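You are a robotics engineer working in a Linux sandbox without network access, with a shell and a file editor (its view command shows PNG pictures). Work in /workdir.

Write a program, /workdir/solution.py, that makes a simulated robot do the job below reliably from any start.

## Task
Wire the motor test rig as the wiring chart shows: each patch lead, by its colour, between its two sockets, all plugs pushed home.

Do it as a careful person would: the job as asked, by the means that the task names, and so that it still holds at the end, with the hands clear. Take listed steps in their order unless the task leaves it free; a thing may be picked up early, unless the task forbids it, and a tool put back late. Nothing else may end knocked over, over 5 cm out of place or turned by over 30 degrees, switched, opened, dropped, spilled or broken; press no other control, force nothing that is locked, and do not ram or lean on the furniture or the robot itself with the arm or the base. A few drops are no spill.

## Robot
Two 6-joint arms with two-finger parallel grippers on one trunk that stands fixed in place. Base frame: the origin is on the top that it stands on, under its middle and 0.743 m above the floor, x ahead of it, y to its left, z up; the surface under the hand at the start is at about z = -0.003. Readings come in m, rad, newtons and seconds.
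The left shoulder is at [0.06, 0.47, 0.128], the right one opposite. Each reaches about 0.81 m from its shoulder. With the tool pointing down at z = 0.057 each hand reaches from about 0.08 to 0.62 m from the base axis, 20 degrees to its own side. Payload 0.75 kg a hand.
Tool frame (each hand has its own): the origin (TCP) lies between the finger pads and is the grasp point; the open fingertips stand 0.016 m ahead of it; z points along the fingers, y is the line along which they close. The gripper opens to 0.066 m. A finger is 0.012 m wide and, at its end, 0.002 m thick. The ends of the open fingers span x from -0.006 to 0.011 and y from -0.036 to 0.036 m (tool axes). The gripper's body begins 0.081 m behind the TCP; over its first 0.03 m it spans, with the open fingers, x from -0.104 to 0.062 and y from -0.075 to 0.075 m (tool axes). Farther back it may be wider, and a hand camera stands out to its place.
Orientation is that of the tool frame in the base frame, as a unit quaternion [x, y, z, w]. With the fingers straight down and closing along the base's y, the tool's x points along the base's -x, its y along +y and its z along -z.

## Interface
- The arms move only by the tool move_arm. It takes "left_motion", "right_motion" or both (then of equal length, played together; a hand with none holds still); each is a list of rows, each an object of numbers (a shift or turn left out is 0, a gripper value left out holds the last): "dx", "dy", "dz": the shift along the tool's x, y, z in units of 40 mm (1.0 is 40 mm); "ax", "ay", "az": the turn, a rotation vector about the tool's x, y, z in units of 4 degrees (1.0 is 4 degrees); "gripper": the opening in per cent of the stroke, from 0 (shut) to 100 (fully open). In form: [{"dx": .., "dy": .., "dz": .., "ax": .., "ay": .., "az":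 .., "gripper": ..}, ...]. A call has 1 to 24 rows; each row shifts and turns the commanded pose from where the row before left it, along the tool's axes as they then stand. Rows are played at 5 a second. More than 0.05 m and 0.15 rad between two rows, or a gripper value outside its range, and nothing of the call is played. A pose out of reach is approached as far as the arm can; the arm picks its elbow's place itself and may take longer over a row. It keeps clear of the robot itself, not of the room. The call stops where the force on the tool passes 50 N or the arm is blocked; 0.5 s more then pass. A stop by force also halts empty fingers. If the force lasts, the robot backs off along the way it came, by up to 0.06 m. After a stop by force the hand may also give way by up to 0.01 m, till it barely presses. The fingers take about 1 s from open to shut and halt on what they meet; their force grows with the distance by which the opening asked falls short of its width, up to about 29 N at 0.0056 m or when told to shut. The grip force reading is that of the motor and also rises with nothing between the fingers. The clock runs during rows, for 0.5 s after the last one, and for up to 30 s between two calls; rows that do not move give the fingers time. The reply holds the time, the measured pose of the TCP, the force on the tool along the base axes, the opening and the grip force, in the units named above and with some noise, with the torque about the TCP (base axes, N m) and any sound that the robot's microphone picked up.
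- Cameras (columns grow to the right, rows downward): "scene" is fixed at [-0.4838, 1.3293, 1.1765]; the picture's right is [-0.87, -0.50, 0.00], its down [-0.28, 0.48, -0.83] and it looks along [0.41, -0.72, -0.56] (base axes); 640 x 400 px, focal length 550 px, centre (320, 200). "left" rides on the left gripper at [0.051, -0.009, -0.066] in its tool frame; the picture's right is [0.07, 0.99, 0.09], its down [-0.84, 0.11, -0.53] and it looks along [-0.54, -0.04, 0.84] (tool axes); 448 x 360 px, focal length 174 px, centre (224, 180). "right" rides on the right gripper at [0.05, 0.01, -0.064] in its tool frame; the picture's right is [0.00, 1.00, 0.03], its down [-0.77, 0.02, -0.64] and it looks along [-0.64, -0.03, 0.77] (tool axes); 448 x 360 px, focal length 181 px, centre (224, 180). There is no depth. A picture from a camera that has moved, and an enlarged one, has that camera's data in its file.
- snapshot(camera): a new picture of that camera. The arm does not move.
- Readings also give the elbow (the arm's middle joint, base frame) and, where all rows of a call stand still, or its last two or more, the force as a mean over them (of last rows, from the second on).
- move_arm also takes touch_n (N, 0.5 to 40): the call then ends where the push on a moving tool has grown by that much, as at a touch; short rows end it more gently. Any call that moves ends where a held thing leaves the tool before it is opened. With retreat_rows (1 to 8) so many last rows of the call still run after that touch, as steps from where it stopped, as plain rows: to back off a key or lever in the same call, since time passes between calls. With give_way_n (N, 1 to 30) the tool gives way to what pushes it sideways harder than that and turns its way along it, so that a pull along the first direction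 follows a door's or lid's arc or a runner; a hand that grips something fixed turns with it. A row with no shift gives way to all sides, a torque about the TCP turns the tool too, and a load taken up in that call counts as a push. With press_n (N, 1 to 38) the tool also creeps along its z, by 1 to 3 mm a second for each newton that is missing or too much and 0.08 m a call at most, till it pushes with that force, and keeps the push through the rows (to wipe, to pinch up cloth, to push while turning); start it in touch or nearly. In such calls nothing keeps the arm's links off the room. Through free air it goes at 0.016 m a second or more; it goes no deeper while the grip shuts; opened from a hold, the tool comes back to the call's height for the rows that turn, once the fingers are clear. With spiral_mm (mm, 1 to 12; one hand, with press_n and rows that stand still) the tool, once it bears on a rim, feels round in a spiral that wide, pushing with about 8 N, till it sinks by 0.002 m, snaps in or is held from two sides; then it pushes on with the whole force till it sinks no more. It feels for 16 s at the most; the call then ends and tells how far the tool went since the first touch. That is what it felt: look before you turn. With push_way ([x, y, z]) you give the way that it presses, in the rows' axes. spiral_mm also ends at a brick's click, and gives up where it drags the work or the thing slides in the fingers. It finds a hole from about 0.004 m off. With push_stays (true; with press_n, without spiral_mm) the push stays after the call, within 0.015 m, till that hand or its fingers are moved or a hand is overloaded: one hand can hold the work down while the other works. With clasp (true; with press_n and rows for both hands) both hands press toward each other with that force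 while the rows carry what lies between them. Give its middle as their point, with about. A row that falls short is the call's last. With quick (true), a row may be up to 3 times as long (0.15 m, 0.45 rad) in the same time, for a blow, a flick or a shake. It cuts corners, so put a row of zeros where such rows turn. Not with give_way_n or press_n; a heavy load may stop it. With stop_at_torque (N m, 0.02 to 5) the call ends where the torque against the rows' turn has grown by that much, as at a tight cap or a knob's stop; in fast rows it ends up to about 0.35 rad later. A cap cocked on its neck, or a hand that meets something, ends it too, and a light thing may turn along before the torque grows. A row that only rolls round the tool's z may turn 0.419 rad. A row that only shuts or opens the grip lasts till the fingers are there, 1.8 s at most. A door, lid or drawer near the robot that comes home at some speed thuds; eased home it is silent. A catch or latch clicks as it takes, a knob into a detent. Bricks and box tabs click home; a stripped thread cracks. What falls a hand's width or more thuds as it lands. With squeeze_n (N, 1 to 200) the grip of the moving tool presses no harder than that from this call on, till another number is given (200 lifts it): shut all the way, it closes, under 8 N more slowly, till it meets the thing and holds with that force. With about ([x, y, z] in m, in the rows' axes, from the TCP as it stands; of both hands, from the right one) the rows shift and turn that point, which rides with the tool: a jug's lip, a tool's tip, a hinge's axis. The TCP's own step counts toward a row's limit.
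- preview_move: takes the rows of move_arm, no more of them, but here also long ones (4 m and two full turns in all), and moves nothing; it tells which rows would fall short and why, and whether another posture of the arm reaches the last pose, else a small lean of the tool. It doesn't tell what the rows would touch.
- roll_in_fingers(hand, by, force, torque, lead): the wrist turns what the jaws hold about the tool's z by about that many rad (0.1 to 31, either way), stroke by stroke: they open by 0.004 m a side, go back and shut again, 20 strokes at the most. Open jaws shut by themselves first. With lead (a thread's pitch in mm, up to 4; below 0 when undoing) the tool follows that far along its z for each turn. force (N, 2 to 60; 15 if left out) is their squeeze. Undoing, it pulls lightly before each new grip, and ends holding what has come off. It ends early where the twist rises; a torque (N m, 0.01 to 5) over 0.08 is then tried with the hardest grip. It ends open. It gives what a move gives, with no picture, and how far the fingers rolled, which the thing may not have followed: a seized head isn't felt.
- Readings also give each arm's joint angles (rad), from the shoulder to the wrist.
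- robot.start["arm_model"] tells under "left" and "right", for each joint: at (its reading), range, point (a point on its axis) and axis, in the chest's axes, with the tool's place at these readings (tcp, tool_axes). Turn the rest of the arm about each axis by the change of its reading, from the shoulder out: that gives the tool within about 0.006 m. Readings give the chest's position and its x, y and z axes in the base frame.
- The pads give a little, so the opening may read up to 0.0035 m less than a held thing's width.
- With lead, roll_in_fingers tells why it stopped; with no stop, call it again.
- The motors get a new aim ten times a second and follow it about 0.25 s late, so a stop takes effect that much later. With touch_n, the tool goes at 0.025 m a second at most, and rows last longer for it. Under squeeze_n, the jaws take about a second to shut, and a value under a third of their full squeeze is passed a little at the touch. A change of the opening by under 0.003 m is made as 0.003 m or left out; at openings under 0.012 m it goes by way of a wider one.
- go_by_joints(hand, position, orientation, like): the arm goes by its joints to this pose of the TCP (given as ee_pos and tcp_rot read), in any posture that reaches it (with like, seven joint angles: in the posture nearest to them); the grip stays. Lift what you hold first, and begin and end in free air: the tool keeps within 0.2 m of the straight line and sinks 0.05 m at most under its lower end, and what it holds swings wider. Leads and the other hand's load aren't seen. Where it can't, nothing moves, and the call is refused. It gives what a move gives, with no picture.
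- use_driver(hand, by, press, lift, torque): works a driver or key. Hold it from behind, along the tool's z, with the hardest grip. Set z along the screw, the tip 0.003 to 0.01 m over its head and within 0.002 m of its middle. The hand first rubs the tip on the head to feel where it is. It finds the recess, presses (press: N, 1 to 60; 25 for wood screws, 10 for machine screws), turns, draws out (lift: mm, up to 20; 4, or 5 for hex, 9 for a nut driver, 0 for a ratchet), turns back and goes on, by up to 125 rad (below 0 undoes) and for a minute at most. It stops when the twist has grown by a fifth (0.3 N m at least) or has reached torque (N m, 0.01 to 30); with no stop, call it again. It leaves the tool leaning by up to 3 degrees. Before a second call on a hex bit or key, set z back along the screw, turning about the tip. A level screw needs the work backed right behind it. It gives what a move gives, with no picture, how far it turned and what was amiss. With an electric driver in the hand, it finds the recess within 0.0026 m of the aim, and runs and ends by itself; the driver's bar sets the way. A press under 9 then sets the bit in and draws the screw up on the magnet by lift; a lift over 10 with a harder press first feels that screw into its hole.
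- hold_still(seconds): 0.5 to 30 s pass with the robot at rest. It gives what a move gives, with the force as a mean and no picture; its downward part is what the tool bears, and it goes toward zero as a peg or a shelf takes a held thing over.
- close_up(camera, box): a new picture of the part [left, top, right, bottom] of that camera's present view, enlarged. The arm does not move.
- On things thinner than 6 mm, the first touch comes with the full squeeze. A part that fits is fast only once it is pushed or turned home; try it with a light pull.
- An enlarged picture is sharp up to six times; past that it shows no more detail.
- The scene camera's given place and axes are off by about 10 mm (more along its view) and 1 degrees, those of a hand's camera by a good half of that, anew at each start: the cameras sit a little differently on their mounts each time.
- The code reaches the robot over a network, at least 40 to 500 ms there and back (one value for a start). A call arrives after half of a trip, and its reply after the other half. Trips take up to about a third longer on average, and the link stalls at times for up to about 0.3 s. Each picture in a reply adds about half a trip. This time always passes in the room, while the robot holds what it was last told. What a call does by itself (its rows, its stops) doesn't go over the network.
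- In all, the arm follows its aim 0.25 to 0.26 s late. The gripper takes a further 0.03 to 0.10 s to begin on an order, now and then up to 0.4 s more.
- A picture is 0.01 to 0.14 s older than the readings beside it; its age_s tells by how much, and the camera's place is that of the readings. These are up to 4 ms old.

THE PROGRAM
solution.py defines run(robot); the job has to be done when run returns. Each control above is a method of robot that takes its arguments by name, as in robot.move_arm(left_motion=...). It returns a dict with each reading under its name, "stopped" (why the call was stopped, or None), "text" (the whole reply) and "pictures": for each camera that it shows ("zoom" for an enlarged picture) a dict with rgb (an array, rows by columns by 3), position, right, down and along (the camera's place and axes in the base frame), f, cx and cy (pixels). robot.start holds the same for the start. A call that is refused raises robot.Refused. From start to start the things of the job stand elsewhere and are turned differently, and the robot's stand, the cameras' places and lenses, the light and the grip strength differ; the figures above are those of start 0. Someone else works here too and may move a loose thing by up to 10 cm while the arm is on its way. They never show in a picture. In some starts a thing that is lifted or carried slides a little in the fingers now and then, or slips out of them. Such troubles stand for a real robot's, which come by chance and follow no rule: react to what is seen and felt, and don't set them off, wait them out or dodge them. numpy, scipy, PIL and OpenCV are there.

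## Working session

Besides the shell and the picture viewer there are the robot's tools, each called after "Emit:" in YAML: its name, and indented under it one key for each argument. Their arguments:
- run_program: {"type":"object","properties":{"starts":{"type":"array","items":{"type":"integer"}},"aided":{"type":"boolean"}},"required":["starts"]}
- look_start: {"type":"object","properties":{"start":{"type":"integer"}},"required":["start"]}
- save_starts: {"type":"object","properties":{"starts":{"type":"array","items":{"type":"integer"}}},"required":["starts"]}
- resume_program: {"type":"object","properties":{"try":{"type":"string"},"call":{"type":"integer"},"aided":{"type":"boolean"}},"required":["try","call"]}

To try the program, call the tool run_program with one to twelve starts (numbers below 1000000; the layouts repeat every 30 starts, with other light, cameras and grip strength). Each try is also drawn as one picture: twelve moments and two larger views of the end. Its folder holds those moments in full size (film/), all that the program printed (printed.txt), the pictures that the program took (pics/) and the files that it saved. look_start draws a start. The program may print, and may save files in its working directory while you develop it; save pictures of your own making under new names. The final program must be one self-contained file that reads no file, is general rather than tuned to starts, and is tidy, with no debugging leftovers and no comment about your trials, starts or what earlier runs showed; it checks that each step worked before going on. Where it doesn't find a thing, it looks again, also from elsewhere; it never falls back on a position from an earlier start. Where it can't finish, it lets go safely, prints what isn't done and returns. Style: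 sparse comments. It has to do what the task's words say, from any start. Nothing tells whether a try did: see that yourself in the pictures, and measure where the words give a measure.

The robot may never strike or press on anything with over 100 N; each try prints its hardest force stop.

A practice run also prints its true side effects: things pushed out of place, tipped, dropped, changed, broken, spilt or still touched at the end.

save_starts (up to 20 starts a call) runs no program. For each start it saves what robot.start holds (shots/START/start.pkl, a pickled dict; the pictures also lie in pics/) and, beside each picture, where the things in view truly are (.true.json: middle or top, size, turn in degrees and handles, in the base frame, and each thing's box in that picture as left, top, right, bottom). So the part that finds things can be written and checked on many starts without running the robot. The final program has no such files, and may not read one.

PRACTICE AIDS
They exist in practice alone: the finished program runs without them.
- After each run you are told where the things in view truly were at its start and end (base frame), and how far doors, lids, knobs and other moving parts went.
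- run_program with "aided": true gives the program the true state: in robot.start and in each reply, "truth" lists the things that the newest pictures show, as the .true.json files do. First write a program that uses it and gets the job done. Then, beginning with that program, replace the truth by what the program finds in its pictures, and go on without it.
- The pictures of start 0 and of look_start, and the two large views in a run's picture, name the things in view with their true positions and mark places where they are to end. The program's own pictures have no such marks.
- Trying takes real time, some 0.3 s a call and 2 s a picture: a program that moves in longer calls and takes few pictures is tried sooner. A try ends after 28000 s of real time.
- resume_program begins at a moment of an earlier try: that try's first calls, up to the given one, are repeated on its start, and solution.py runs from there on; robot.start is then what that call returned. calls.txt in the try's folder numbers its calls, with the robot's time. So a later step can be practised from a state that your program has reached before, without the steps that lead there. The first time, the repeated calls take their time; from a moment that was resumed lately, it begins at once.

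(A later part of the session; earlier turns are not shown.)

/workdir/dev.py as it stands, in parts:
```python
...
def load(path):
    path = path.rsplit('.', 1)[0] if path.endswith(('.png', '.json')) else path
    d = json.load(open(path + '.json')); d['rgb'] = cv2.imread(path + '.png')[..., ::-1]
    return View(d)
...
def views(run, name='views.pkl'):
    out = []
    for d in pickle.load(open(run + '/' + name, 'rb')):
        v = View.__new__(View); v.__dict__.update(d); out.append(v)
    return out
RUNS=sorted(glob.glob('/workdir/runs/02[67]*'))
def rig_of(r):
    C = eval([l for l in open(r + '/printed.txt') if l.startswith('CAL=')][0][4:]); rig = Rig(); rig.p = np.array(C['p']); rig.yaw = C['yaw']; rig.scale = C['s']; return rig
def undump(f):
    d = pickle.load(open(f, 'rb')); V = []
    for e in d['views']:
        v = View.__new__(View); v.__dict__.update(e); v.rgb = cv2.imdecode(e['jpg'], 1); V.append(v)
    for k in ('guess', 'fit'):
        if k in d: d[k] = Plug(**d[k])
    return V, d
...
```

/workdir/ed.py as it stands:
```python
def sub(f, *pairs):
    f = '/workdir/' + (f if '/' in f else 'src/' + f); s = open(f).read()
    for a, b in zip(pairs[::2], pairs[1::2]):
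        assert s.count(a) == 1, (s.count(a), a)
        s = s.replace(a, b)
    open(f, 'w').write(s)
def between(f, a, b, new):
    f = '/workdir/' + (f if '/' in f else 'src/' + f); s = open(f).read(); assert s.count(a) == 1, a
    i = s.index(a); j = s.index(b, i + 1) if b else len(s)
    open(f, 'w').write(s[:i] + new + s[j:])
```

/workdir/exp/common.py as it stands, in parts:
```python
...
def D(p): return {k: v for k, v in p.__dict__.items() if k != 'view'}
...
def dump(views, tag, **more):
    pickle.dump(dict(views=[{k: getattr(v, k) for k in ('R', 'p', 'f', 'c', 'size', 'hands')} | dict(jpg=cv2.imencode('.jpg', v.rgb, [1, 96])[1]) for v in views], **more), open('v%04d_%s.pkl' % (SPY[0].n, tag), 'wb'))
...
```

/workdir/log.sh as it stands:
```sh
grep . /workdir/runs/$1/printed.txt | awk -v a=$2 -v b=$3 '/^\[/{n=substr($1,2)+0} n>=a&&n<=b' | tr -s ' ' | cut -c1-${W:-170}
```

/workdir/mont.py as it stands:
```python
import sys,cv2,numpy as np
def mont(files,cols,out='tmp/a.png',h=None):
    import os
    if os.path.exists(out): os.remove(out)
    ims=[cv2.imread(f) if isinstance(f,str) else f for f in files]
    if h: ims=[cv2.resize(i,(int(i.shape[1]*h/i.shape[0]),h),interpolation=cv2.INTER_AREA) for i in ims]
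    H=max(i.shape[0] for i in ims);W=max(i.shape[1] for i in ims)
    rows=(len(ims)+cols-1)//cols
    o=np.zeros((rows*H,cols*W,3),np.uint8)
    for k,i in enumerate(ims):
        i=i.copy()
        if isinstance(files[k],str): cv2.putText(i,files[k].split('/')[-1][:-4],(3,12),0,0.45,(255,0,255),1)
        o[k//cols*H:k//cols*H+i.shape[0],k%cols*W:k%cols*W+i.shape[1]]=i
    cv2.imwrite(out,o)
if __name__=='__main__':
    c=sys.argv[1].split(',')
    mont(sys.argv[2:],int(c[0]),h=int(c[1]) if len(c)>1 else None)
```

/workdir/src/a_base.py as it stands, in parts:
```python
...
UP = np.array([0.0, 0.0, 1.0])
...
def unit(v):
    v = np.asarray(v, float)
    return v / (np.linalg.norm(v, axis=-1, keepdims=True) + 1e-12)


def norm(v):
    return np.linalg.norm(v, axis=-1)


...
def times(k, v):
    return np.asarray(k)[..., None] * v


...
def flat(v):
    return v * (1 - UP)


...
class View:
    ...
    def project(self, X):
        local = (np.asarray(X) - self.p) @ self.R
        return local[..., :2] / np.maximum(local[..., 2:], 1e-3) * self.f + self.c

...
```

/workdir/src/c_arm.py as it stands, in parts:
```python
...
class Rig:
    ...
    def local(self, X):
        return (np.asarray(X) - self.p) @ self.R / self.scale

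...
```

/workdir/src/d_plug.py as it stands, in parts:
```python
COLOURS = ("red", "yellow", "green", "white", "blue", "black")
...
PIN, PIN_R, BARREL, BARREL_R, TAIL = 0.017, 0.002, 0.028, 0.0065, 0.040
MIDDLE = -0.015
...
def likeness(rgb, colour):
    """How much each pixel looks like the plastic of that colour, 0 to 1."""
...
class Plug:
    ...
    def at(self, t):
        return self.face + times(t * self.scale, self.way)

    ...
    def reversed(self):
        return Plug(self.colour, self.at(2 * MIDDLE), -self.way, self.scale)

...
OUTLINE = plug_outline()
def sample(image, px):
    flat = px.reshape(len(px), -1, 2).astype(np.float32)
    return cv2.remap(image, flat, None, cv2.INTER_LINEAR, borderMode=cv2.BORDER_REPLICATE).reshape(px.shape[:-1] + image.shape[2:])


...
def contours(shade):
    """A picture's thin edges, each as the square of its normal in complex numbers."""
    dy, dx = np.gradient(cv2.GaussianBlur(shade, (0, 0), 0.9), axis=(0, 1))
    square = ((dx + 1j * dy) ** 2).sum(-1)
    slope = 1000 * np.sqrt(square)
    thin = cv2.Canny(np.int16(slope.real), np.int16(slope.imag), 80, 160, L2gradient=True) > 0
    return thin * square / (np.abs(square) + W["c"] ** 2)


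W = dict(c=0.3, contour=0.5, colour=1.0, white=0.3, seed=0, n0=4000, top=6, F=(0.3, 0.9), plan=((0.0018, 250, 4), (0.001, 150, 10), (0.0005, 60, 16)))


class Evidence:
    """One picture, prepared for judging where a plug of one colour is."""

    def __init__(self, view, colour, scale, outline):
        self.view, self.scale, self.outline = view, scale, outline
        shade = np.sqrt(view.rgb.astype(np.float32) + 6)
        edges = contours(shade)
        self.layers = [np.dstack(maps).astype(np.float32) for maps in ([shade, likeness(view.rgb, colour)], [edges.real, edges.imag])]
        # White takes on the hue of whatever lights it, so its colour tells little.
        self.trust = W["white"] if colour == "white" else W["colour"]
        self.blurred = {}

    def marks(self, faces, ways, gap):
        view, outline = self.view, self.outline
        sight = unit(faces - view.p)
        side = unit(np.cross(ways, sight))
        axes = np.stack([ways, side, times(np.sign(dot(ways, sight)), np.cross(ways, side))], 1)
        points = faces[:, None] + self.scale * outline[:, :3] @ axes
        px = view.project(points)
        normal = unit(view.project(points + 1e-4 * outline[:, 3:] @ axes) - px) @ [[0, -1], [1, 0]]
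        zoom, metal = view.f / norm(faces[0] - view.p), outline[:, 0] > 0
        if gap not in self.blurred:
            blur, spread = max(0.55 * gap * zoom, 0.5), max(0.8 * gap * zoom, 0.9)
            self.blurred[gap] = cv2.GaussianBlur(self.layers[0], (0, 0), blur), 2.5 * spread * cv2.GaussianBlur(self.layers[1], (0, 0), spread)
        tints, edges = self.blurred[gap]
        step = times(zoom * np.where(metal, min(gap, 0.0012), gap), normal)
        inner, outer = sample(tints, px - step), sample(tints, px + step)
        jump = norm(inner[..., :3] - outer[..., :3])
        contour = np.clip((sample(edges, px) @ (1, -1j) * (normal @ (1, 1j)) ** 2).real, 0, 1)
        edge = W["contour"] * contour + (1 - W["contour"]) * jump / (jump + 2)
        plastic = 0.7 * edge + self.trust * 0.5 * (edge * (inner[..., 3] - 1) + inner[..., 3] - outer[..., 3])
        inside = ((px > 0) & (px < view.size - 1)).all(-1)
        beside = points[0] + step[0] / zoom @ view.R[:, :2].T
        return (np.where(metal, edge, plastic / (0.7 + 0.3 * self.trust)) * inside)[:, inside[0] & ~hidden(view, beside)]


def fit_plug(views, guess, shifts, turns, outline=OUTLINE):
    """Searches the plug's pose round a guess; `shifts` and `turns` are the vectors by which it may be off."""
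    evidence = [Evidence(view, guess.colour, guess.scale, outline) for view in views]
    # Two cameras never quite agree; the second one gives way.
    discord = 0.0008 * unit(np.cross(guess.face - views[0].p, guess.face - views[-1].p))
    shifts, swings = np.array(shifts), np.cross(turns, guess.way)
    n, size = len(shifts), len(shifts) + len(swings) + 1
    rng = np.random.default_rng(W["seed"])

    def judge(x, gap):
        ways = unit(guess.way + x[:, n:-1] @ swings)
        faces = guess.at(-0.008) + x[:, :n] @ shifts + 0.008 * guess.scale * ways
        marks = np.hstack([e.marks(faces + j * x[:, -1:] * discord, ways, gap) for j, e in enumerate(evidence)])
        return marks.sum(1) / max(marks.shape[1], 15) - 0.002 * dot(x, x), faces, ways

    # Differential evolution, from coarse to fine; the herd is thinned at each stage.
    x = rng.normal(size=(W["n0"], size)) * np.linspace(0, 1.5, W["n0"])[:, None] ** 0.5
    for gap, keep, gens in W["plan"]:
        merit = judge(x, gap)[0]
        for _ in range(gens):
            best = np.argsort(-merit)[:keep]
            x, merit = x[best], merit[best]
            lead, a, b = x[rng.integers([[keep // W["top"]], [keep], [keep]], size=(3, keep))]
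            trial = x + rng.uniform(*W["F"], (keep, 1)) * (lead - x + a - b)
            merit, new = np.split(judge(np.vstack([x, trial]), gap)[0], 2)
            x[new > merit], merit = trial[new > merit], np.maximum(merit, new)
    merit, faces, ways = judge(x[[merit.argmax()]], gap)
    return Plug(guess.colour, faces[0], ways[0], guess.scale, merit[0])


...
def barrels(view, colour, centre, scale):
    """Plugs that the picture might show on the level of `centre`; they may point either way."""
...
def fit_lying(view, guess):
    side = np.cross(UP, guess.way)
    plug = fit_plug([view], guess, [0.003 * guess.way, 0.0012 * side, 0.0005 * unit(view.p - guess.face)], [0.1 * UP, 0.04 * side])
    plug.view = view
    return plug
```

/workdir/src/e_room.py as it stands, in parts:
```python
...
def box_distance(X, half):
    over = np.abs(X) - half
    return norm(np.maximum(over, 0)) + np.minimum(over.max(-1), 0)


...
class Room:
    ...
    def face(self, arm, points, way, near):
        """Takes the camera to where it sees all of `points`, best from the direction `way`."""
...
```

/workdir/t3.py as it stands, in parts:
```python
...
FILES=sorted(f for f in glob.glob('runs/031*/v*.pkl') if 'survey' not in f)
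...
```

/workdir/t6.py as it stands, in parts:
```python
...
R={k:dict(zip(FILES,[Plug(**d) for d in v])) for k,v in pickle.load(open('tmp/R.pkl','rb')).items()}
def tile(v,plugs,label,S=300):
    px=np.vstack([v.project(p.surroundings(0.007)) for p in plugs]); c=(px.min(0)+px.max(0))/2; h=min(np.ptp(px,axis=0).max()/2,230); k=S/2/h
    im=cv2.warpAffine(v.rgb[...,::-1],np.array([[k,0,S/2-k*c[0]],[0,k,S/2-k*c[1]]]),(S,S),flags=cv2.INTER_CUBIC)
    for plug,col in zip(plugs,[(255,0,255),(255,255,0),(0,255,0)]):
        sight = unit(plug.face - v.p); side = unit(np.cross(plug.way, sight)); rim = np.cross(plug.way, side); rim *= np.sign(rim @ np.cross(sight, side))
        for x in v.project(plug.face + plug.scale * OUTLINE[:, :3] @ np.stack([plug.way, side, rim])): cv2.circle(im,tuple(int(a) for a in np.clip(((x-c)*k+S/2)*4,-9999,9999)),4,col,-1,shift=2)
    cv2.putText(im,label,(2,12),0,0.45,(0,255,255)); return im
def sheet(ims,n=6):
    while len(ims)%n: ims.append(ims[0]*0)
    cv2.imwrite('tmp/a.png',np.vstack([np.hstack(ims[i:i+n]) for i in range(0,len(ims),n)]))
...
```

View /workdir/tmp/a.png

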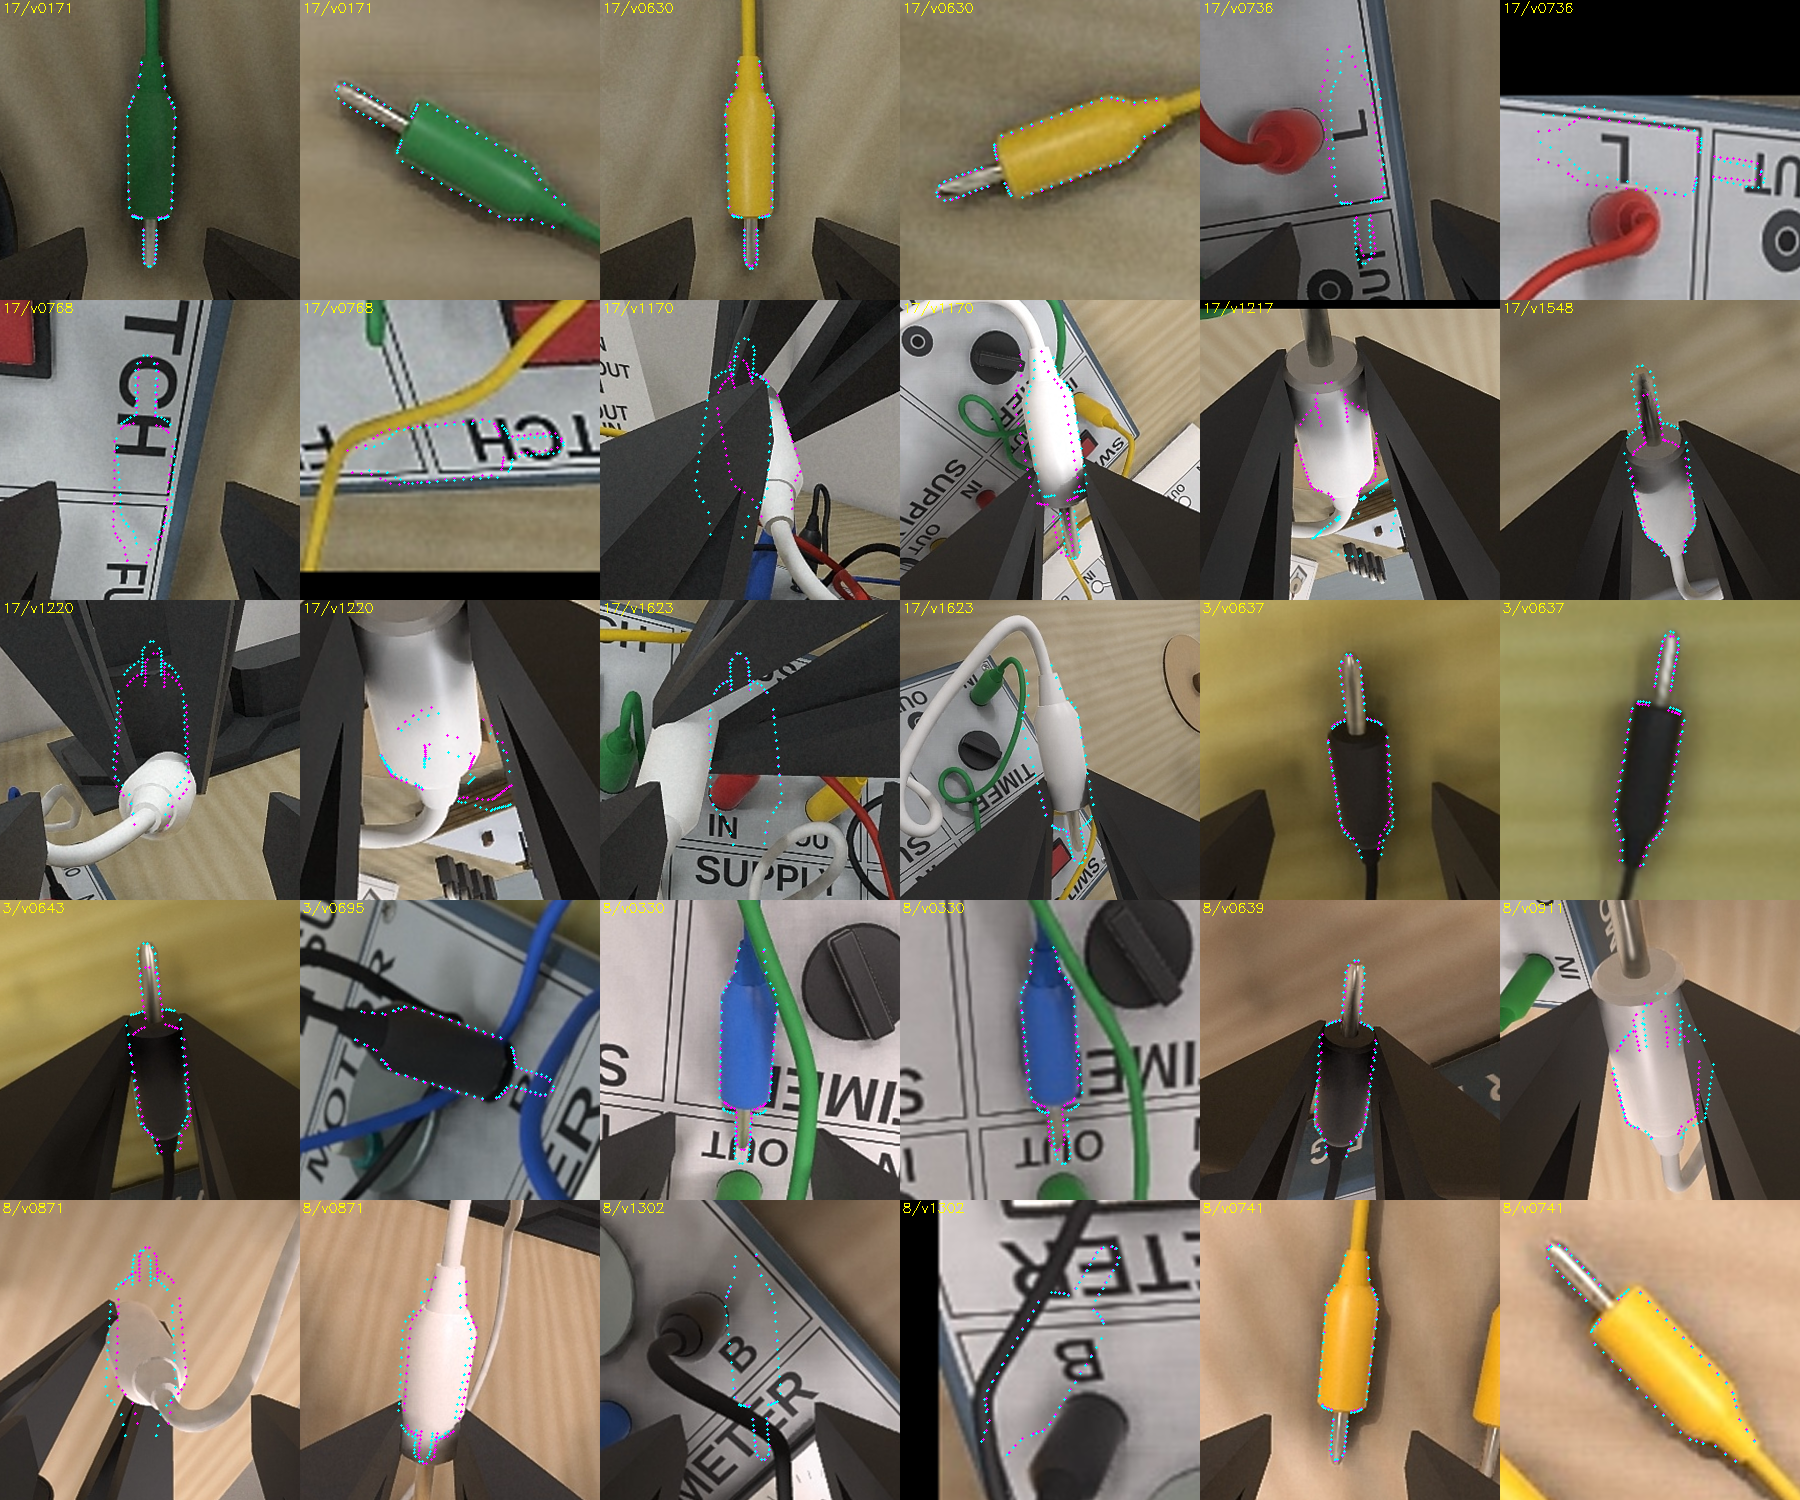

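```bash
cd /workdir && ls runs/026*/ | head -30; ls *.py; cat > t7.py <<'E'
from t6 import *
f=[f for f in FILES if 'start17/v0630' in f][0]; V,d=undump(f); p=R['a'][f]
for c in (1,0):
    W['colour']=c
    for v in V[:1]:
        e=Evidence(v,p.colour,p.scale,OUTLINE); print(e.marks(p.face[None],p.way[None],0.0005).round(1))
v=V[0]; print(sample(v.rgb,v.project(p.at(np.linspace(-.03,0,5)))[None]),likeness(sample(v.rgb,v.project(p.at(np.linspace(-.03,0,5)))[None]),'yellow'))
E
./py t7.py; grep -l "views(r" *.py
```

```text
calls.txt
film
film.png
panel.png
pics
printed.txt
solution.py
views.pkl
dev.py
e1.py
ed.py
fake.py
mkres.py
mont.py
plot.py
solution.py
t1.py
t2.py
t3.py
t4.py
t5.py
t6.py
[[0.8 0.7 0.7 0.7 0.6 0.5 0.6 0.5 0.5 0.6 0.5 0.5 0.6 0.5 0.4 0.6 0.5 0.4 0.4 0.5 0.5 0.5 0.9 0.8 0.8 0.8 0.7 0.7 0.3 0.1 0.1 0.8 0.8 0.7 0.7 0.7 0.8 0.6 0.6 0.7 0.7 0.6 0.7 0.7 0.7 0.6 0.7 0.7 0.5
  0.5 0.5 0.6 0.7 0.8 0.8 0.7 0.5 0.6 0.6 0.6 0.6 0.2]]
[[0.7 0.7 0.7 0.7 0.7 0.7 0.7 0.7 0.7 0.6 0.6 0.6 0.7 0.7 0.4 0.6 0.6 0.6 0.6 0.5 0.6 0.6 0.9 0.8 0.8 0.8 0.7 0.7 0.3 0.1 0.1 0.7 0.7 0.7 0.7 0.7 0.7 0.6 0.6 0.8 0.7 0.6 0.7 0.7 0.7 0.6 0.7 0.7 0.6
  0.6 0.6 0.7 0.8 0.8 0.8 0.7 0.5 0.6 0.6 0.6 0.6 0.2]]
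[[[201 169  72]
  [196 166  67]
  [195 167  71]
  [189 161  63]
  [181 152  50]]] [[0.391 0.441 0.369 0.465 0.644]]
dev.py
```

```bash
cd /workdir && ./py -c "
from dev import *
print(RUNS)
V=views(RUNS[0]); print(len(V), V[0].__dict__.keys()); print(str(V[0].truth)[:900])"
```

```text
['/workdir/runs/026_start3', '/workdir/runs/027_start32', '/workdir/runs/027_start44', '/workdir/runs/027_start47', '/workdir/runs/027_start5', '/workdir/runs/027_start8', '/workdir/runs/027_start9']
17 dict_keys(['tag', 'X', 'truth', 'rgb', 'R', 'p', 'f', 'c', 'size', 'hands'])
[{'name': 'red patch lead', 'centre': [0.33, -0.356, 0.001], 'corners': [[0.308, -0.408, 0.0], [0.337, -0.41, 0.0], [0.353, -0.295, 0.005], [0.314, -0.28, 0.005]], 'top_z': 0.005}, {'name': 'red banana plug', 'centre': [0.311, -0.252, 0.005], 'size': [0.013, 0.013, 0.058], 'yaw': 6.0, 'tilt': 90, 'foot_top_z': [-0.004, 0.013]}, {'name': 'red banana plug', 'centre': [0.347, -0.267, 0.005], 'size': [0.013, 0.013, 0.058], 'yaw': 11.0, 'tilt': 90, 'foot_top_z': [-0.004, 0.013]}, {'name': 'yellow patch lead', 'centre': [0.134, 0.083, 0.001], 'corners': [[0.097, 0.127, 0.0], [0.139, 0.021, 0.005], [0.189, 0.023, 0.005], [0.131, 0.138, 0.0]], 'top_z': 0.005}, {'name': 'yellow banana plug', 'centre': [0.158, 0.0, 0.005], 'size': [0.013, 0.013, 0.058], 'yaw': 42.0, 'tilt': 90, 'foot_top_z': [-0.004, 0.013]}, {'name': 'yellow banana plug', 'centre': [0.209, 0.003, 0.005], 'size': [0.013, 0.013, 0.
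```

```bash
cd /workdir && cat > e1.py <<'E'
from ed import *
sub('d_plug.py', '''        # White takes on the hue of whatever lights it, so its colour tells little.
        self.trust = W["white"] if colour == "white" else W["colour"]''', '''        # White and black take on the hue of whatever lights them, so only their edges count.
        self.tinted = 0 if colour in ("white", "black") else 0.25''',
'''        edge = W["contour"] * contour + (1 - W["contour"]) * jump / (jump + 2)
        plastic = 0.7 * edge + self.trust * 0.5 * (edge * (inner[..., 3] - 1) + inner[..., 3] - outer[..., 3])
''', '''        edge = 0.65 * contour + 0.35 * jump / (jump + 2)
        marks = edge + self.tinted * ~metal * (inner[..., 3] - outer[..., 3] - edge)
''', '(np.where(metal, edge, plastic / (0.7 + 0.3 * self.trust)) * inside)', '(marks * inside)',
'W["c"] ** 2', '0.09', 'W["seed"]', '0', 'max(marks.shape[1], 15)', 'max(marks.shape[1], 0.5 * len(outline) * len(views))',
'size=(W["n0"], size)) * np.linspace(0, 1.5, W["n0"])', 'size=(20 * herd, size)) * np.linspace(0, 1.5, 20 * herd)', 'W["plan"]', '((0.0018, herd, 4), (0.001, herd * 2 // 3, 10), (0.0005, herd // 3, 16))',
'W["top"]', '6', '*W["F"]', '0.3, 0.9', 'outline=OUTLINE):', 'outline=OUTLINE, herd=210):', '[0.1 * UP, 0.04 * side])', '[0.1 * UP, 0.04 * side], herd=54)',
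'for gap, keep, gens in', 'for gap, keep, rounds in', 'range(gens)', 'range(rounds)')
between('d_plug.py', 'W = dict(', 'class Evidence', '')
E
./py e1.py && cat > t8.py <<'E'
import os; os.environ['OMP_NUM_THREADS']='1'
from dev import *
from multiprocessing import Pool
cv2.setNumThreads(1)
def one(r):
    rig=rig_of(r); out=[]
    for i,v in enumerate(views(r)):
        if v.tag not in TAGS: continue
        T=[t for t in v.truth if 'plug' in t['name']]
        for c in COLOURS:
            for floor in (rig.table, rig.p[2]):
                on=lambda g: box_distance(flat(rig.local(g.at(MIDDLE))),(0.1,0.14,1))<0
                for g in [g for g in barrels(v,c,flat(v.X)+UP*(floor+BARREL_R*rig.scale),rig.scale) if on(g)==(floor>rig.table)][:6]:
                    a,b=sorted([fit_lying(v,g),fit_lying(v,g.reversed())],key=lambda p:-p.score)
                    d=min([norm(a.at(-.0115)-t['centre']) for t in T if t['name'].startswith(c)]+[1])
                    side = unit(np.cross(a.way, a.face - v.p)); body = a.at(np.linspace(-0.03, -0.003, 10))[:, None] + times(np.linspace(-0.004, 0.004, 5), side)
                    ends = v.project(a.at(np.array([PIN, -TAIL]))); rgb=sample(v.rgb, v.project(body))
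                    if ((ends > 0) & (ends < v.size)).all(): out.append((r,i,D(a),b.score,d,rgb))
    return out
print({v.tag for v in views(RUNS[1])}); TAGS={v.tag for v in views(RUNS[1])}-{'chart'}
if __name__=='__main__':
    t=time.time()
    with Pool(2) as P: R=sum(P.map(one,RUNS),[])
    pickle.dump(R,open('tmp/S.pkl','wb')); print(len(R),time.time()-t)
E
./py t8.py; cat > t9.py <<'E'
from dev import *
R=pickle.load(open('tmp/S.pkl','rb'))
for c in COLOURS:
    A=np.array([(a['score'],b,d,np.percentile(likeness(rgb,c),28)) for r,i,a,b,d,rgb in R if a['colour']==c])
    T,F=A[A[:,2]<0.008],A[A[:,2]>0.02]
    print(c,len(T),'true score',np.percentile(T[:,0],[0,5,20,50]).round(2),'like',np.percentile(T[:,3],[0,5,20,50]).round(2),'margin',np.percentile(T[:,0]-T[:,1],[0,5,50]).round(2))
    print('   false',len(F),F[np.argsort(-F[:,0])][:8][:,[0,3]].round(2).tolist())
E
./py t9.py
```

```text
{'chart', 'survey'}
984 439.49169421195984
red 19 true score [0.51 0.52 0.53 0.58] like [1. 1. 1. 1.] margin [0.1  0.1  0.13]
   false 91 [[0.34, 0.0], [0.31, 0.0], [0.31, 0.0], [0.31, 0.0], [0.3, 0.0], [0.3, 0.0], [0.3, 0.0], [0.3, 0.0]]
yellow 16 true score [0.55 0.56 0.58 0.6 ] like [0.37 0.47 0.65 0.7 ] margin [0.1  0.11 0.12]
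   false 39 [[0.38, 0.0], [0.33, 0.69], [0.31, 0.0], [0.31, 0.0], [0.29, 0.0], [0.27, 0.0], [0.26, 0.0], [0.26, 0.0]]
green 23 true score [0.48 0.51 0.54 0.56] like [1. 1. 1. 1.] margin [0.12 0.12 0.14]
   false 61 [[0.35, 0.0], [0.3, 0.0], [0.3, 0.0], [0.3, 0.0], [0.3, 0.0], [0.29, 0.0], [0.29, 0.0], [0.29, 0.0]]
white 15 true score [0.7  0.7  0.71 0.73] like [0.89 0.9  0.91 1.  ] margin [0.14 0.15 0.2 ]
   false 335 [[0.49, 0.79], [0.46, 0.16], [0.45, 0.56], [0.43, 0.17], [0.43, 0.87], [0.43, 0.17], [0.43, 0.47], [0.42, 0.0]]
blue 34 true score [0.57 0.57 0.61 0.65] like [1. 1. 1. 1.] margin [0.08 0.1  0.16]
   false 28 [[0.33, 0.0], [0.32, 0.0], [0.3, 0.0], [0.3, 0.0], [0.3, 0.0], [0.3, 0.0], [0.29, 0.0], [0.29, 0.0]]
black 4 true score [0.56 0.57 0.58 0.63] like [0.75 0.77 0.8  0.85] margin [0.12 0.12 0.13]
   false 318 [[0.7, 0.55], [0.68, 0.85], [0.65, 0.93], [0.64, 0.78], [0.62, 1.0], [0.61, 0.89], [0.6, 0.87], [0.6, 1.0]]
```

```bash
cd /workdir && cat > t9.py <<'E'
from t6 import *
R=pickle.load(open('tmp/S.pkl','rb')); C={}
print({t['name'] for r in RUNS for v in views(r) for t in v.truth if 'plug' in t['name']})
R=[x for x in R if x[4]>0.012 and x[2]['score']>0.43]; R.sort(key=lambda x:x[2]['score'])
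print([round(x[2]['score'],2) for x in R])
sheet([tile(views(r)[i],[Plug(**a)],'%s %.2f %.2f'%(a['colour'],a['score'],np.percentile(likeness(rgb,a['colour']),28)),200) for r,i,a,b,d,rgb in R[:24]],8)
E
./py t9.py
```

```text
{'yellow banana plug', 'red banana plug', 'black banana plug', 'green banana plug', 'white banana plug', 'blue banana plug'}
[np.float64(0.43), np.float64(0.43), np.float64(0.43), np.float64(0.43), np.float64(0.43), np.float64(0.44), np.float64(0.44), np.float64(0.45), np.float64(0.45), np.float64(0.46), np.float64(0.49), np.float64(0.49), np.float64(0.49), np.float64(0.53), np.float64(0.54), np.float64(0.54), np.float64(0.54), np.float64(0.56), np.float64(0.56), np.float64(0.58), np.float64(0.58), np.float64(0.6), np.float64(0.6), np.float64(0.61), np.float64(0.62), np.float64(0.64), np.float64(0.65), np.float64(0.68), np.float64(0.7)]
```

View /workdir/tmp/a.png

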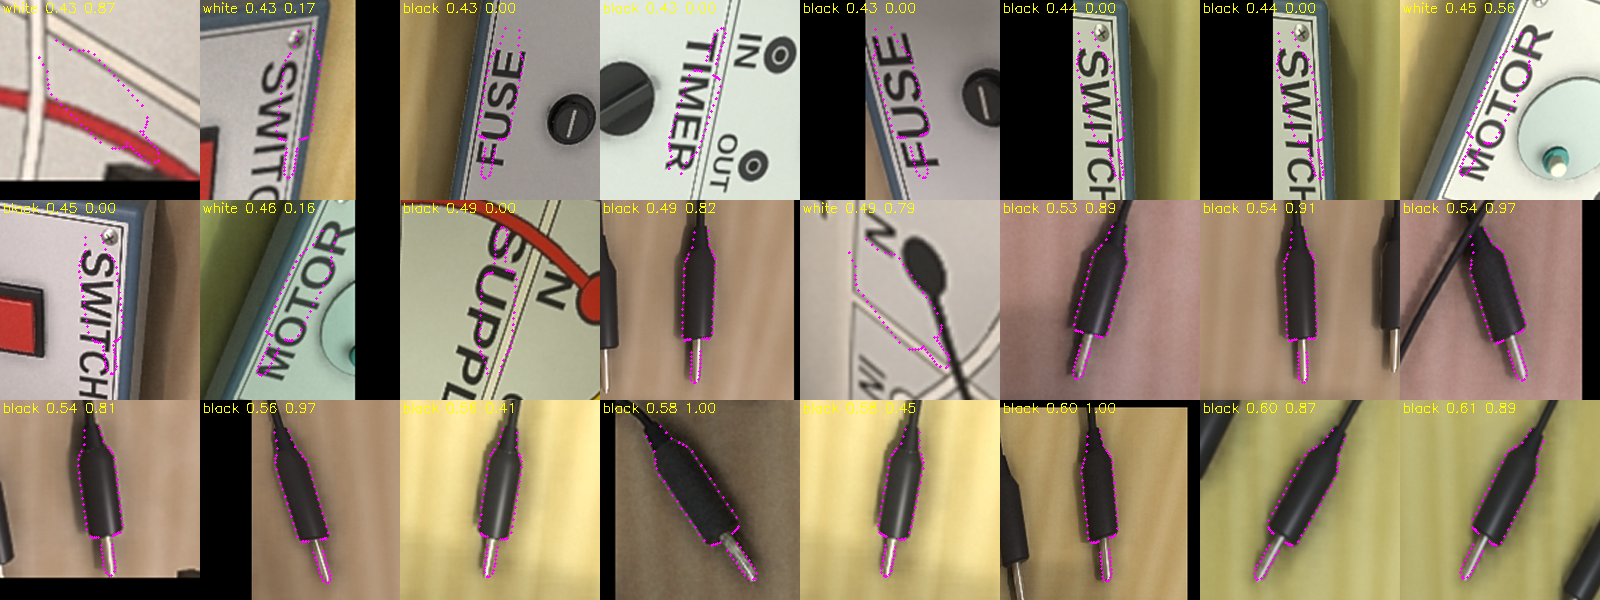

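```bash
cd /workdir && cat > t9.py <<'E'
from t6 import *
import collections
for k in 'ab':
    T=collections.defaultdict(list)
    for f in FILES:
        if 'standing' in f:
            d=undump(f)[1]; g=d['guess']; p=R[k][f]; T[f[14:16],g.colour,tuple(g.face[:2].round(2))].append('%.1f/%.2f'%(1000*(p.face[2]-g.face[2])+2,p.score))
    if k=='b':
        for a,b in T.items(): print(a[0],a[1],*b[:5],end=' | ')
E
./py t9.py; echo; sh log.sh 031_start3 655 697; grep -h -B3 -A3 "stopped\|! [a-zA-Z]*.*force" runs/031_start17/printed.txt | cut -c1-170 | head -24
```

```text
17 black 2.9/0.72 2.9/0.70 3.0/0.70 3.2/0.70 3.2/0.69 | 17 blue 0.8/0.67 0.8/0.69 0.7/0.70 | 17 blue 0.7/0.71 0.8/0.68 -0.6/0.66 | 17 white 0.5/0.64 -0.2/0.68 0.4/0.58 0.4/0.68 -0.2/0.65 | 17 yellow 0.1/0.68 0.1/0.64 0.2/0.64 0.3/0.69 -0.8/0.69 | 17 black -0.7/0.78 -0.8/0.79 -0.7/0.78 | 17 red -0.7/0.73 -0.7/0.76 -0.7/0.74 | 17 red -0.6/0.77 -0.9/0.74 -0.7/0.75 | 17 green -1.1/0.51 -0.8/0.53 0.2/0.56 | 17 yellow 0.0/0.72 0.3/0.69 0.3/0.71 | 17 green 1.4/0.69 -0.9/0.59 1.2/0.70 | 3/ black -0.5/0.49 -0.6/0.51 2.5/0.60 -0.5/0.51 -1.1/0.53 | 3/ blue -0.7/0.67 -0.7/0.68 -0.8/0.63 | 3/ blue -0.8/0.62 -0.8/0.66 -0.8/0.64 | 3/ yellow 0.0/0.58 0.1/0.59 0.0/0.56 | 3/ black -0.6/0.80 -0.7/0.74 -0.9/0.77 | 3/ red -1.3/0.60 -1.3/0.55 -1.0/0.64 | 3/ red -0.8/0.77 -1.2/0.70 -0.8/0.71 | 3/ green 0.1/0.72 -0.6/0.72 0.3/0.64 | 3/ yellow 2.0/0.73 1.9/0.72 2.6/0.73 0.4/0.62 0.2/0.65 | 3/ green -1.2/0.67 -0.9/0.66 -0.4/0.60 | 8/ black -1.1/0.66 -0.3/0.68 -0.3/0.64 | 8/ blue -0.9/0.68 -0.5/0.69 -0.6/0.70 | 8/ blue -0.8/0.66 -0.9/0.64 -0.7/0.67 -0.7/0.69 -0.8/0.72 | 8/ yellow 0.2/0.63 0.1/0.64 -0.1/0.69 0.2/0.65 0.1/0.65 | 8/ black -0.7/0.79 -0.7/0.81 -0.7/0.75 | 8/ red -0.7/0.77 -0.8/0.78 -0.8/0.75 | 8/ red -0.5/0.70 0.3/0.72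 0.4/0.68 | 8/ green 0.3/0.50 0.0/0.43 -1.2/0.70 | 8/ yellow 0.3/0.71 -1.1/0.67 0.2/0.71 | 8/ green -0.9/0.72 -0.9/0.75 0.3/0.68 | 8/ white 1.4/0.70 | 
[656 1201s] shut right 0.0125 21.0
[660 1204s] held right face [ 6.9 1.2 33.4] beta 20.9 wy 0.024 score 0.60
[667 1220s] held right face [ 6.9 0.7 32.9] beta 16.8 wy -0.001 score 0.49
[679 1237s] dip [-0.4 0.2 2.5] [-0.1 0.2 -4. ] True
[686 1254s] pushed False [-1.7 -1.4 -6.8]
[690 1259s] RESEAT 5
[695 1268s] fit standing black [ 0.388 -0.131 0.056] [-0.01 0.01 -1. ] 0.53 moved [-0.2 0. -2.9]
[695 1268s] PLUG_IN 3 yellow
[1070 2135s] RESEAT 5
[1072 2140s]   fit standing black [ 0.318 -0.205  0.058] [-0.  0. -1.] 0.81 moved [ 0.  -0.1  1.6]
[1077 2152s]   shut right 0.0072 32.8
[1085 2171s]    ! stopped in row 4 (right hand): the force on the tool passed its limit at 50 N (the readings are from after the stop); the commanded pose is now the meas
black lead: the right arm was stopped: stopped in row 4 (right hand): the force on the tool passed its limit at 50 N (the readings are from after the stop); the commanded
[1085 2172s] TROUBLE ['reseat', 'push', 'play']
[1092 2183s] RESEAT 5
[1094 2189s]   fit standing black [ 0.318 -0.205  0.059] [-0.01  0.   -1.  ] 0.78 moved [ 0.  -0.2  1.6]
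--
[1112 2230s] RESEAT 5
[1114 2235s]   fit standing black [ 0.318 -0.205  0.059] [-0.    0.01 -1.  ] 0.81 moved [-0.  -0.2  1.8]
[1119 2246s]   shut right 0.0068 33.1
[1123 2254s]    ! stopped in row 8 (right hand): the force on the tool passed its limit at 50 N (the readings are from after the stop); the commanded pose is now the meas
black lead: the right arm was stopped: stopped in row 8 (right hand): the force on the tool passed its limit at 50 N (the readings are from after the stop); the commanded
[1123 2257s] TROUBLE ['reseat', 'push', 'play']
[1130 2267s] RESEAT 5
[1132 2273s]   fit standing black [ 0.318 -0.205  0.058] [-0.    0.01 -1.  ] 0.80 moved [ 0.1 -0.2  0.9]
--
[1435 2924s] RESEAT 5
[1437 2929s]   fit standing black [ 0.318 -0.205  0.059] [-0.01  0.01 -1.  ] 0.82 moved [-0.  -0.1  1.7]
[1443 2942s]   shut right 0.0068 33.1
[1450 2958s]    ! stopped in row 8 (right hand): the force on the tool passed its limit at 54 N (the readings are from after the stop); the commanded pose is now the meas
black lead: the right arm was stopped: stopped in row 8 (right hand): the force on the tool passed its limit at 54 N (the readings are from after the stop); the commanded
[1450 2960s] TROUBLE ['reseat', 'push', 'play']
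```

```bash
cd /workdir && ls runs/031_start3 | grep -v '^[dv][0-9]\|^state'; sed -n '680,690p' runs/031_start3/calls.txt | cut -c1-200; grep -A14 "PLUG_IN 5" runs/031_start17/printed.txt | tail -6 | cut -c1-150;  grep -h pushed runs/031*/printed.txt | awk '{printf "%s ", $0}' | tr -s ' ' | sed 's/pushed//g'; ./py t6.py ab 17/v1072 17/v1114 $(ls runs/031_start3/v1[01]*standing.pkl | sed 's/.*start//' | head -22 | tail -10)
```

```text
calls.txt
film
film.png
pics
printed.txt
solution.py
680 1240.0 s move_arm
681 1242.6 s move_arm
682 1245.2 s move_arm
683 1247.9 s move_arm
684 1250.5 s move_arm
685 1253.2 s move_arm
686 1254.4 s move_arm
687 1255.7 s move_arm
688 1257.4 s move_arm
689 1259.4 s move_arm
690 1259.8 s close_up
[567 1158s]   shut right 0.0113 33.0
[571 1162s]   held right face [ 9.3  1.  33.2] beta 21.8 wy 0.036 score 0.57
[579 1179s]   held right face [11.4  0.4 28.1] beta 28.5 wy 0.045 score 0.48
[582 1185s]   dip [-0.1 -0.4  3.2] [4.6 0.2 2.9] False
[585 1187s]   held right face [11.4 -0.5 28.3] beta 28.8 wy 0.040 score 0.48
[588 1193s]   dip [-0.2 -0.4  3.3] [ 3.8 -0.3  2.7] False
[158 368s]  True [0.2 0.3 1.5] [223 485s]  True [-0.3 -0.6 0.2] [280 599s]  True [-0.5 -0.4 0.3] [335 702s]  True [-0.5 -0.7 1. ] [387 815s]  True [-0.7 0.2 0.1] [463 944s]  True [-0.2 0.6 0.1] [535 1096s]  True [-0.2 -0.8 -0.2] [619 1243s]  True [-0.2 -0.8 1.8] [675 1350s]  True [-0.3 -0.3 0.5] [723 1439s]  True [-0.3 -0.6 0.3] [993 1978s]  True [-0. -0.5 -0.5] [1045 2080s]  False [ 0.7 -1.2 1.8] [1066 2130s]  False [ 1.4 -0.4 2.2] [1108 2225s]  False [ 0.9 -0.7 2.5] [1147 2311s]  False [ 0.7 -1.2 0.5] [1364 2768s]  False [ 0.4 -0.3 2.1] [1386 2819s]  False [ 0.2 -1.5 0.8] [1410 2872s]  False [ 0.3 -1.5 2.7] [1431 2919s]  False [ 0.8 -0.5 1.9] [1473 3012s]  False [-0.2 -1.7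 1.7] [126 300s]  True [-0.2 0.3 -0.3] [229 461s]  True [-0.4 0.2 0.2] [328 623s]  True [-0.6 -0.1 -0.1] [386 730s]  True [-0.5 -0.5 -0.5] [474 883s]  True [-0.2 0.2 -0.1] [541 998s]  True [-0.5 0.6 0.3] [624 1140s]  True [-0.4 0.1 -0.8] [686 1254s]  False [-1.7 -1.4 -6.8] [762 1388s]  True [-0.3 0.1 0.3] [818 1488s]  True [-0.7 0.7 -0.4] [1139 2154s]  False [-0.5 1.1 -1.4] [1158 2198s]  False [-2.5 2.6 -4.1] [173 394s]  True [-0.5 -0.6 0.1] [231 484s]  True [-0.3 0. 0. ] [293 584s]  True [-0.4 -0.6 0.1] [367 714s]  True [-0.8 -0.7 -0. ] [421 804s]  True [-0.3 0. 0.5] [499 920s]  True [-0.5 -0.5 0.1] [620 1082s]  True [-0.5 0.1 -0.3] [730 1235s]  True [-0.2 -0.1 1. ] [787 1331s]  True [-0.5 -0.5 0.4] [840 1413s]  True [-0.3 -1.1 -0.3] [1786 3072s]  True [ 0.2 -0.9 1.1] 
```

View /workdir/tmp/a.png

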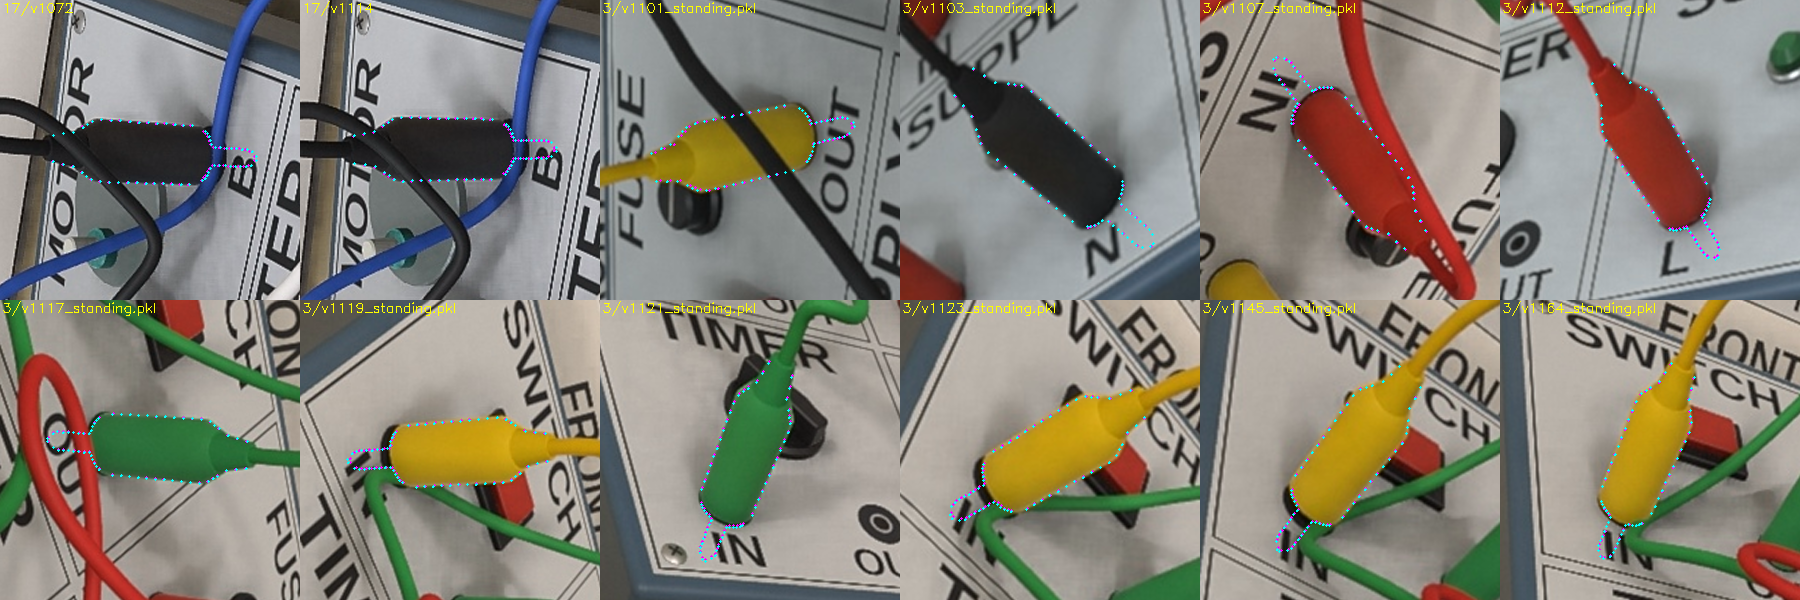

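```bash
cd /workdir && python3 mont.py 4,360 runs/031_start*/d*final.jpg $(ls runs/031_start3/d*leave.jpg | sed -n '4p') runs/031_start17/d0579_*held.jpg runs/031_start3/d0667_*held.jpg $(ls runs/031_start3/d*held.jpg | awk -F/d '{n=substr($NF,1,4)+0; if(n>790&&n<818)print}' | tail -2) $(ls runs/031_start8/d*held.jpg | awk -F/d '{n=substr($NF,1,4)+0; if(n>690&&n<730)print}' | tail -2); sh log.sh 031_start17 579 620
```

```text
[579 1179s] held right face [11.4 0.4 28.1] beta 28.5 wy 0.045 score 0.48
[582 1185s] dip [-0.1 -0.4 3.2] [4.6 0.2 2.9] False
[585 1187s] held right face [11.4 -0.5 28.3] beta 28.8 wy 0.040 score 0.48
[588 1193s] dip [-0.2 -0.4 3.3] [ 3.8 -0.3 2.7] False
[591 1195s] held right face [11.5 0.2 27.9] beta 29.7 wy 0.034 score 0.48
[595 1203s] dip [0. 0.1 3.5] [ 5.2 -0.2 2.9] False
[598 1204s] held right face [10. 0.3 31. ] beta 25.0 wy 0.038 score 0.51
[602 1212s] dip [0.3 0.3 3.1] [4. 0.3 1.2] False
[605 1214s] held right face [ 9.1 0.1 33. ] beta 16.6 wy 0.006 score 0.54
[612 1225s] dip [-0.7 1. 1.8] [-0.7 0.5 -4.3] True
[618 1239s] ! None ['heard: snap']
[619 1243s] pushed True [-0.2 -0.8 1.8]
```

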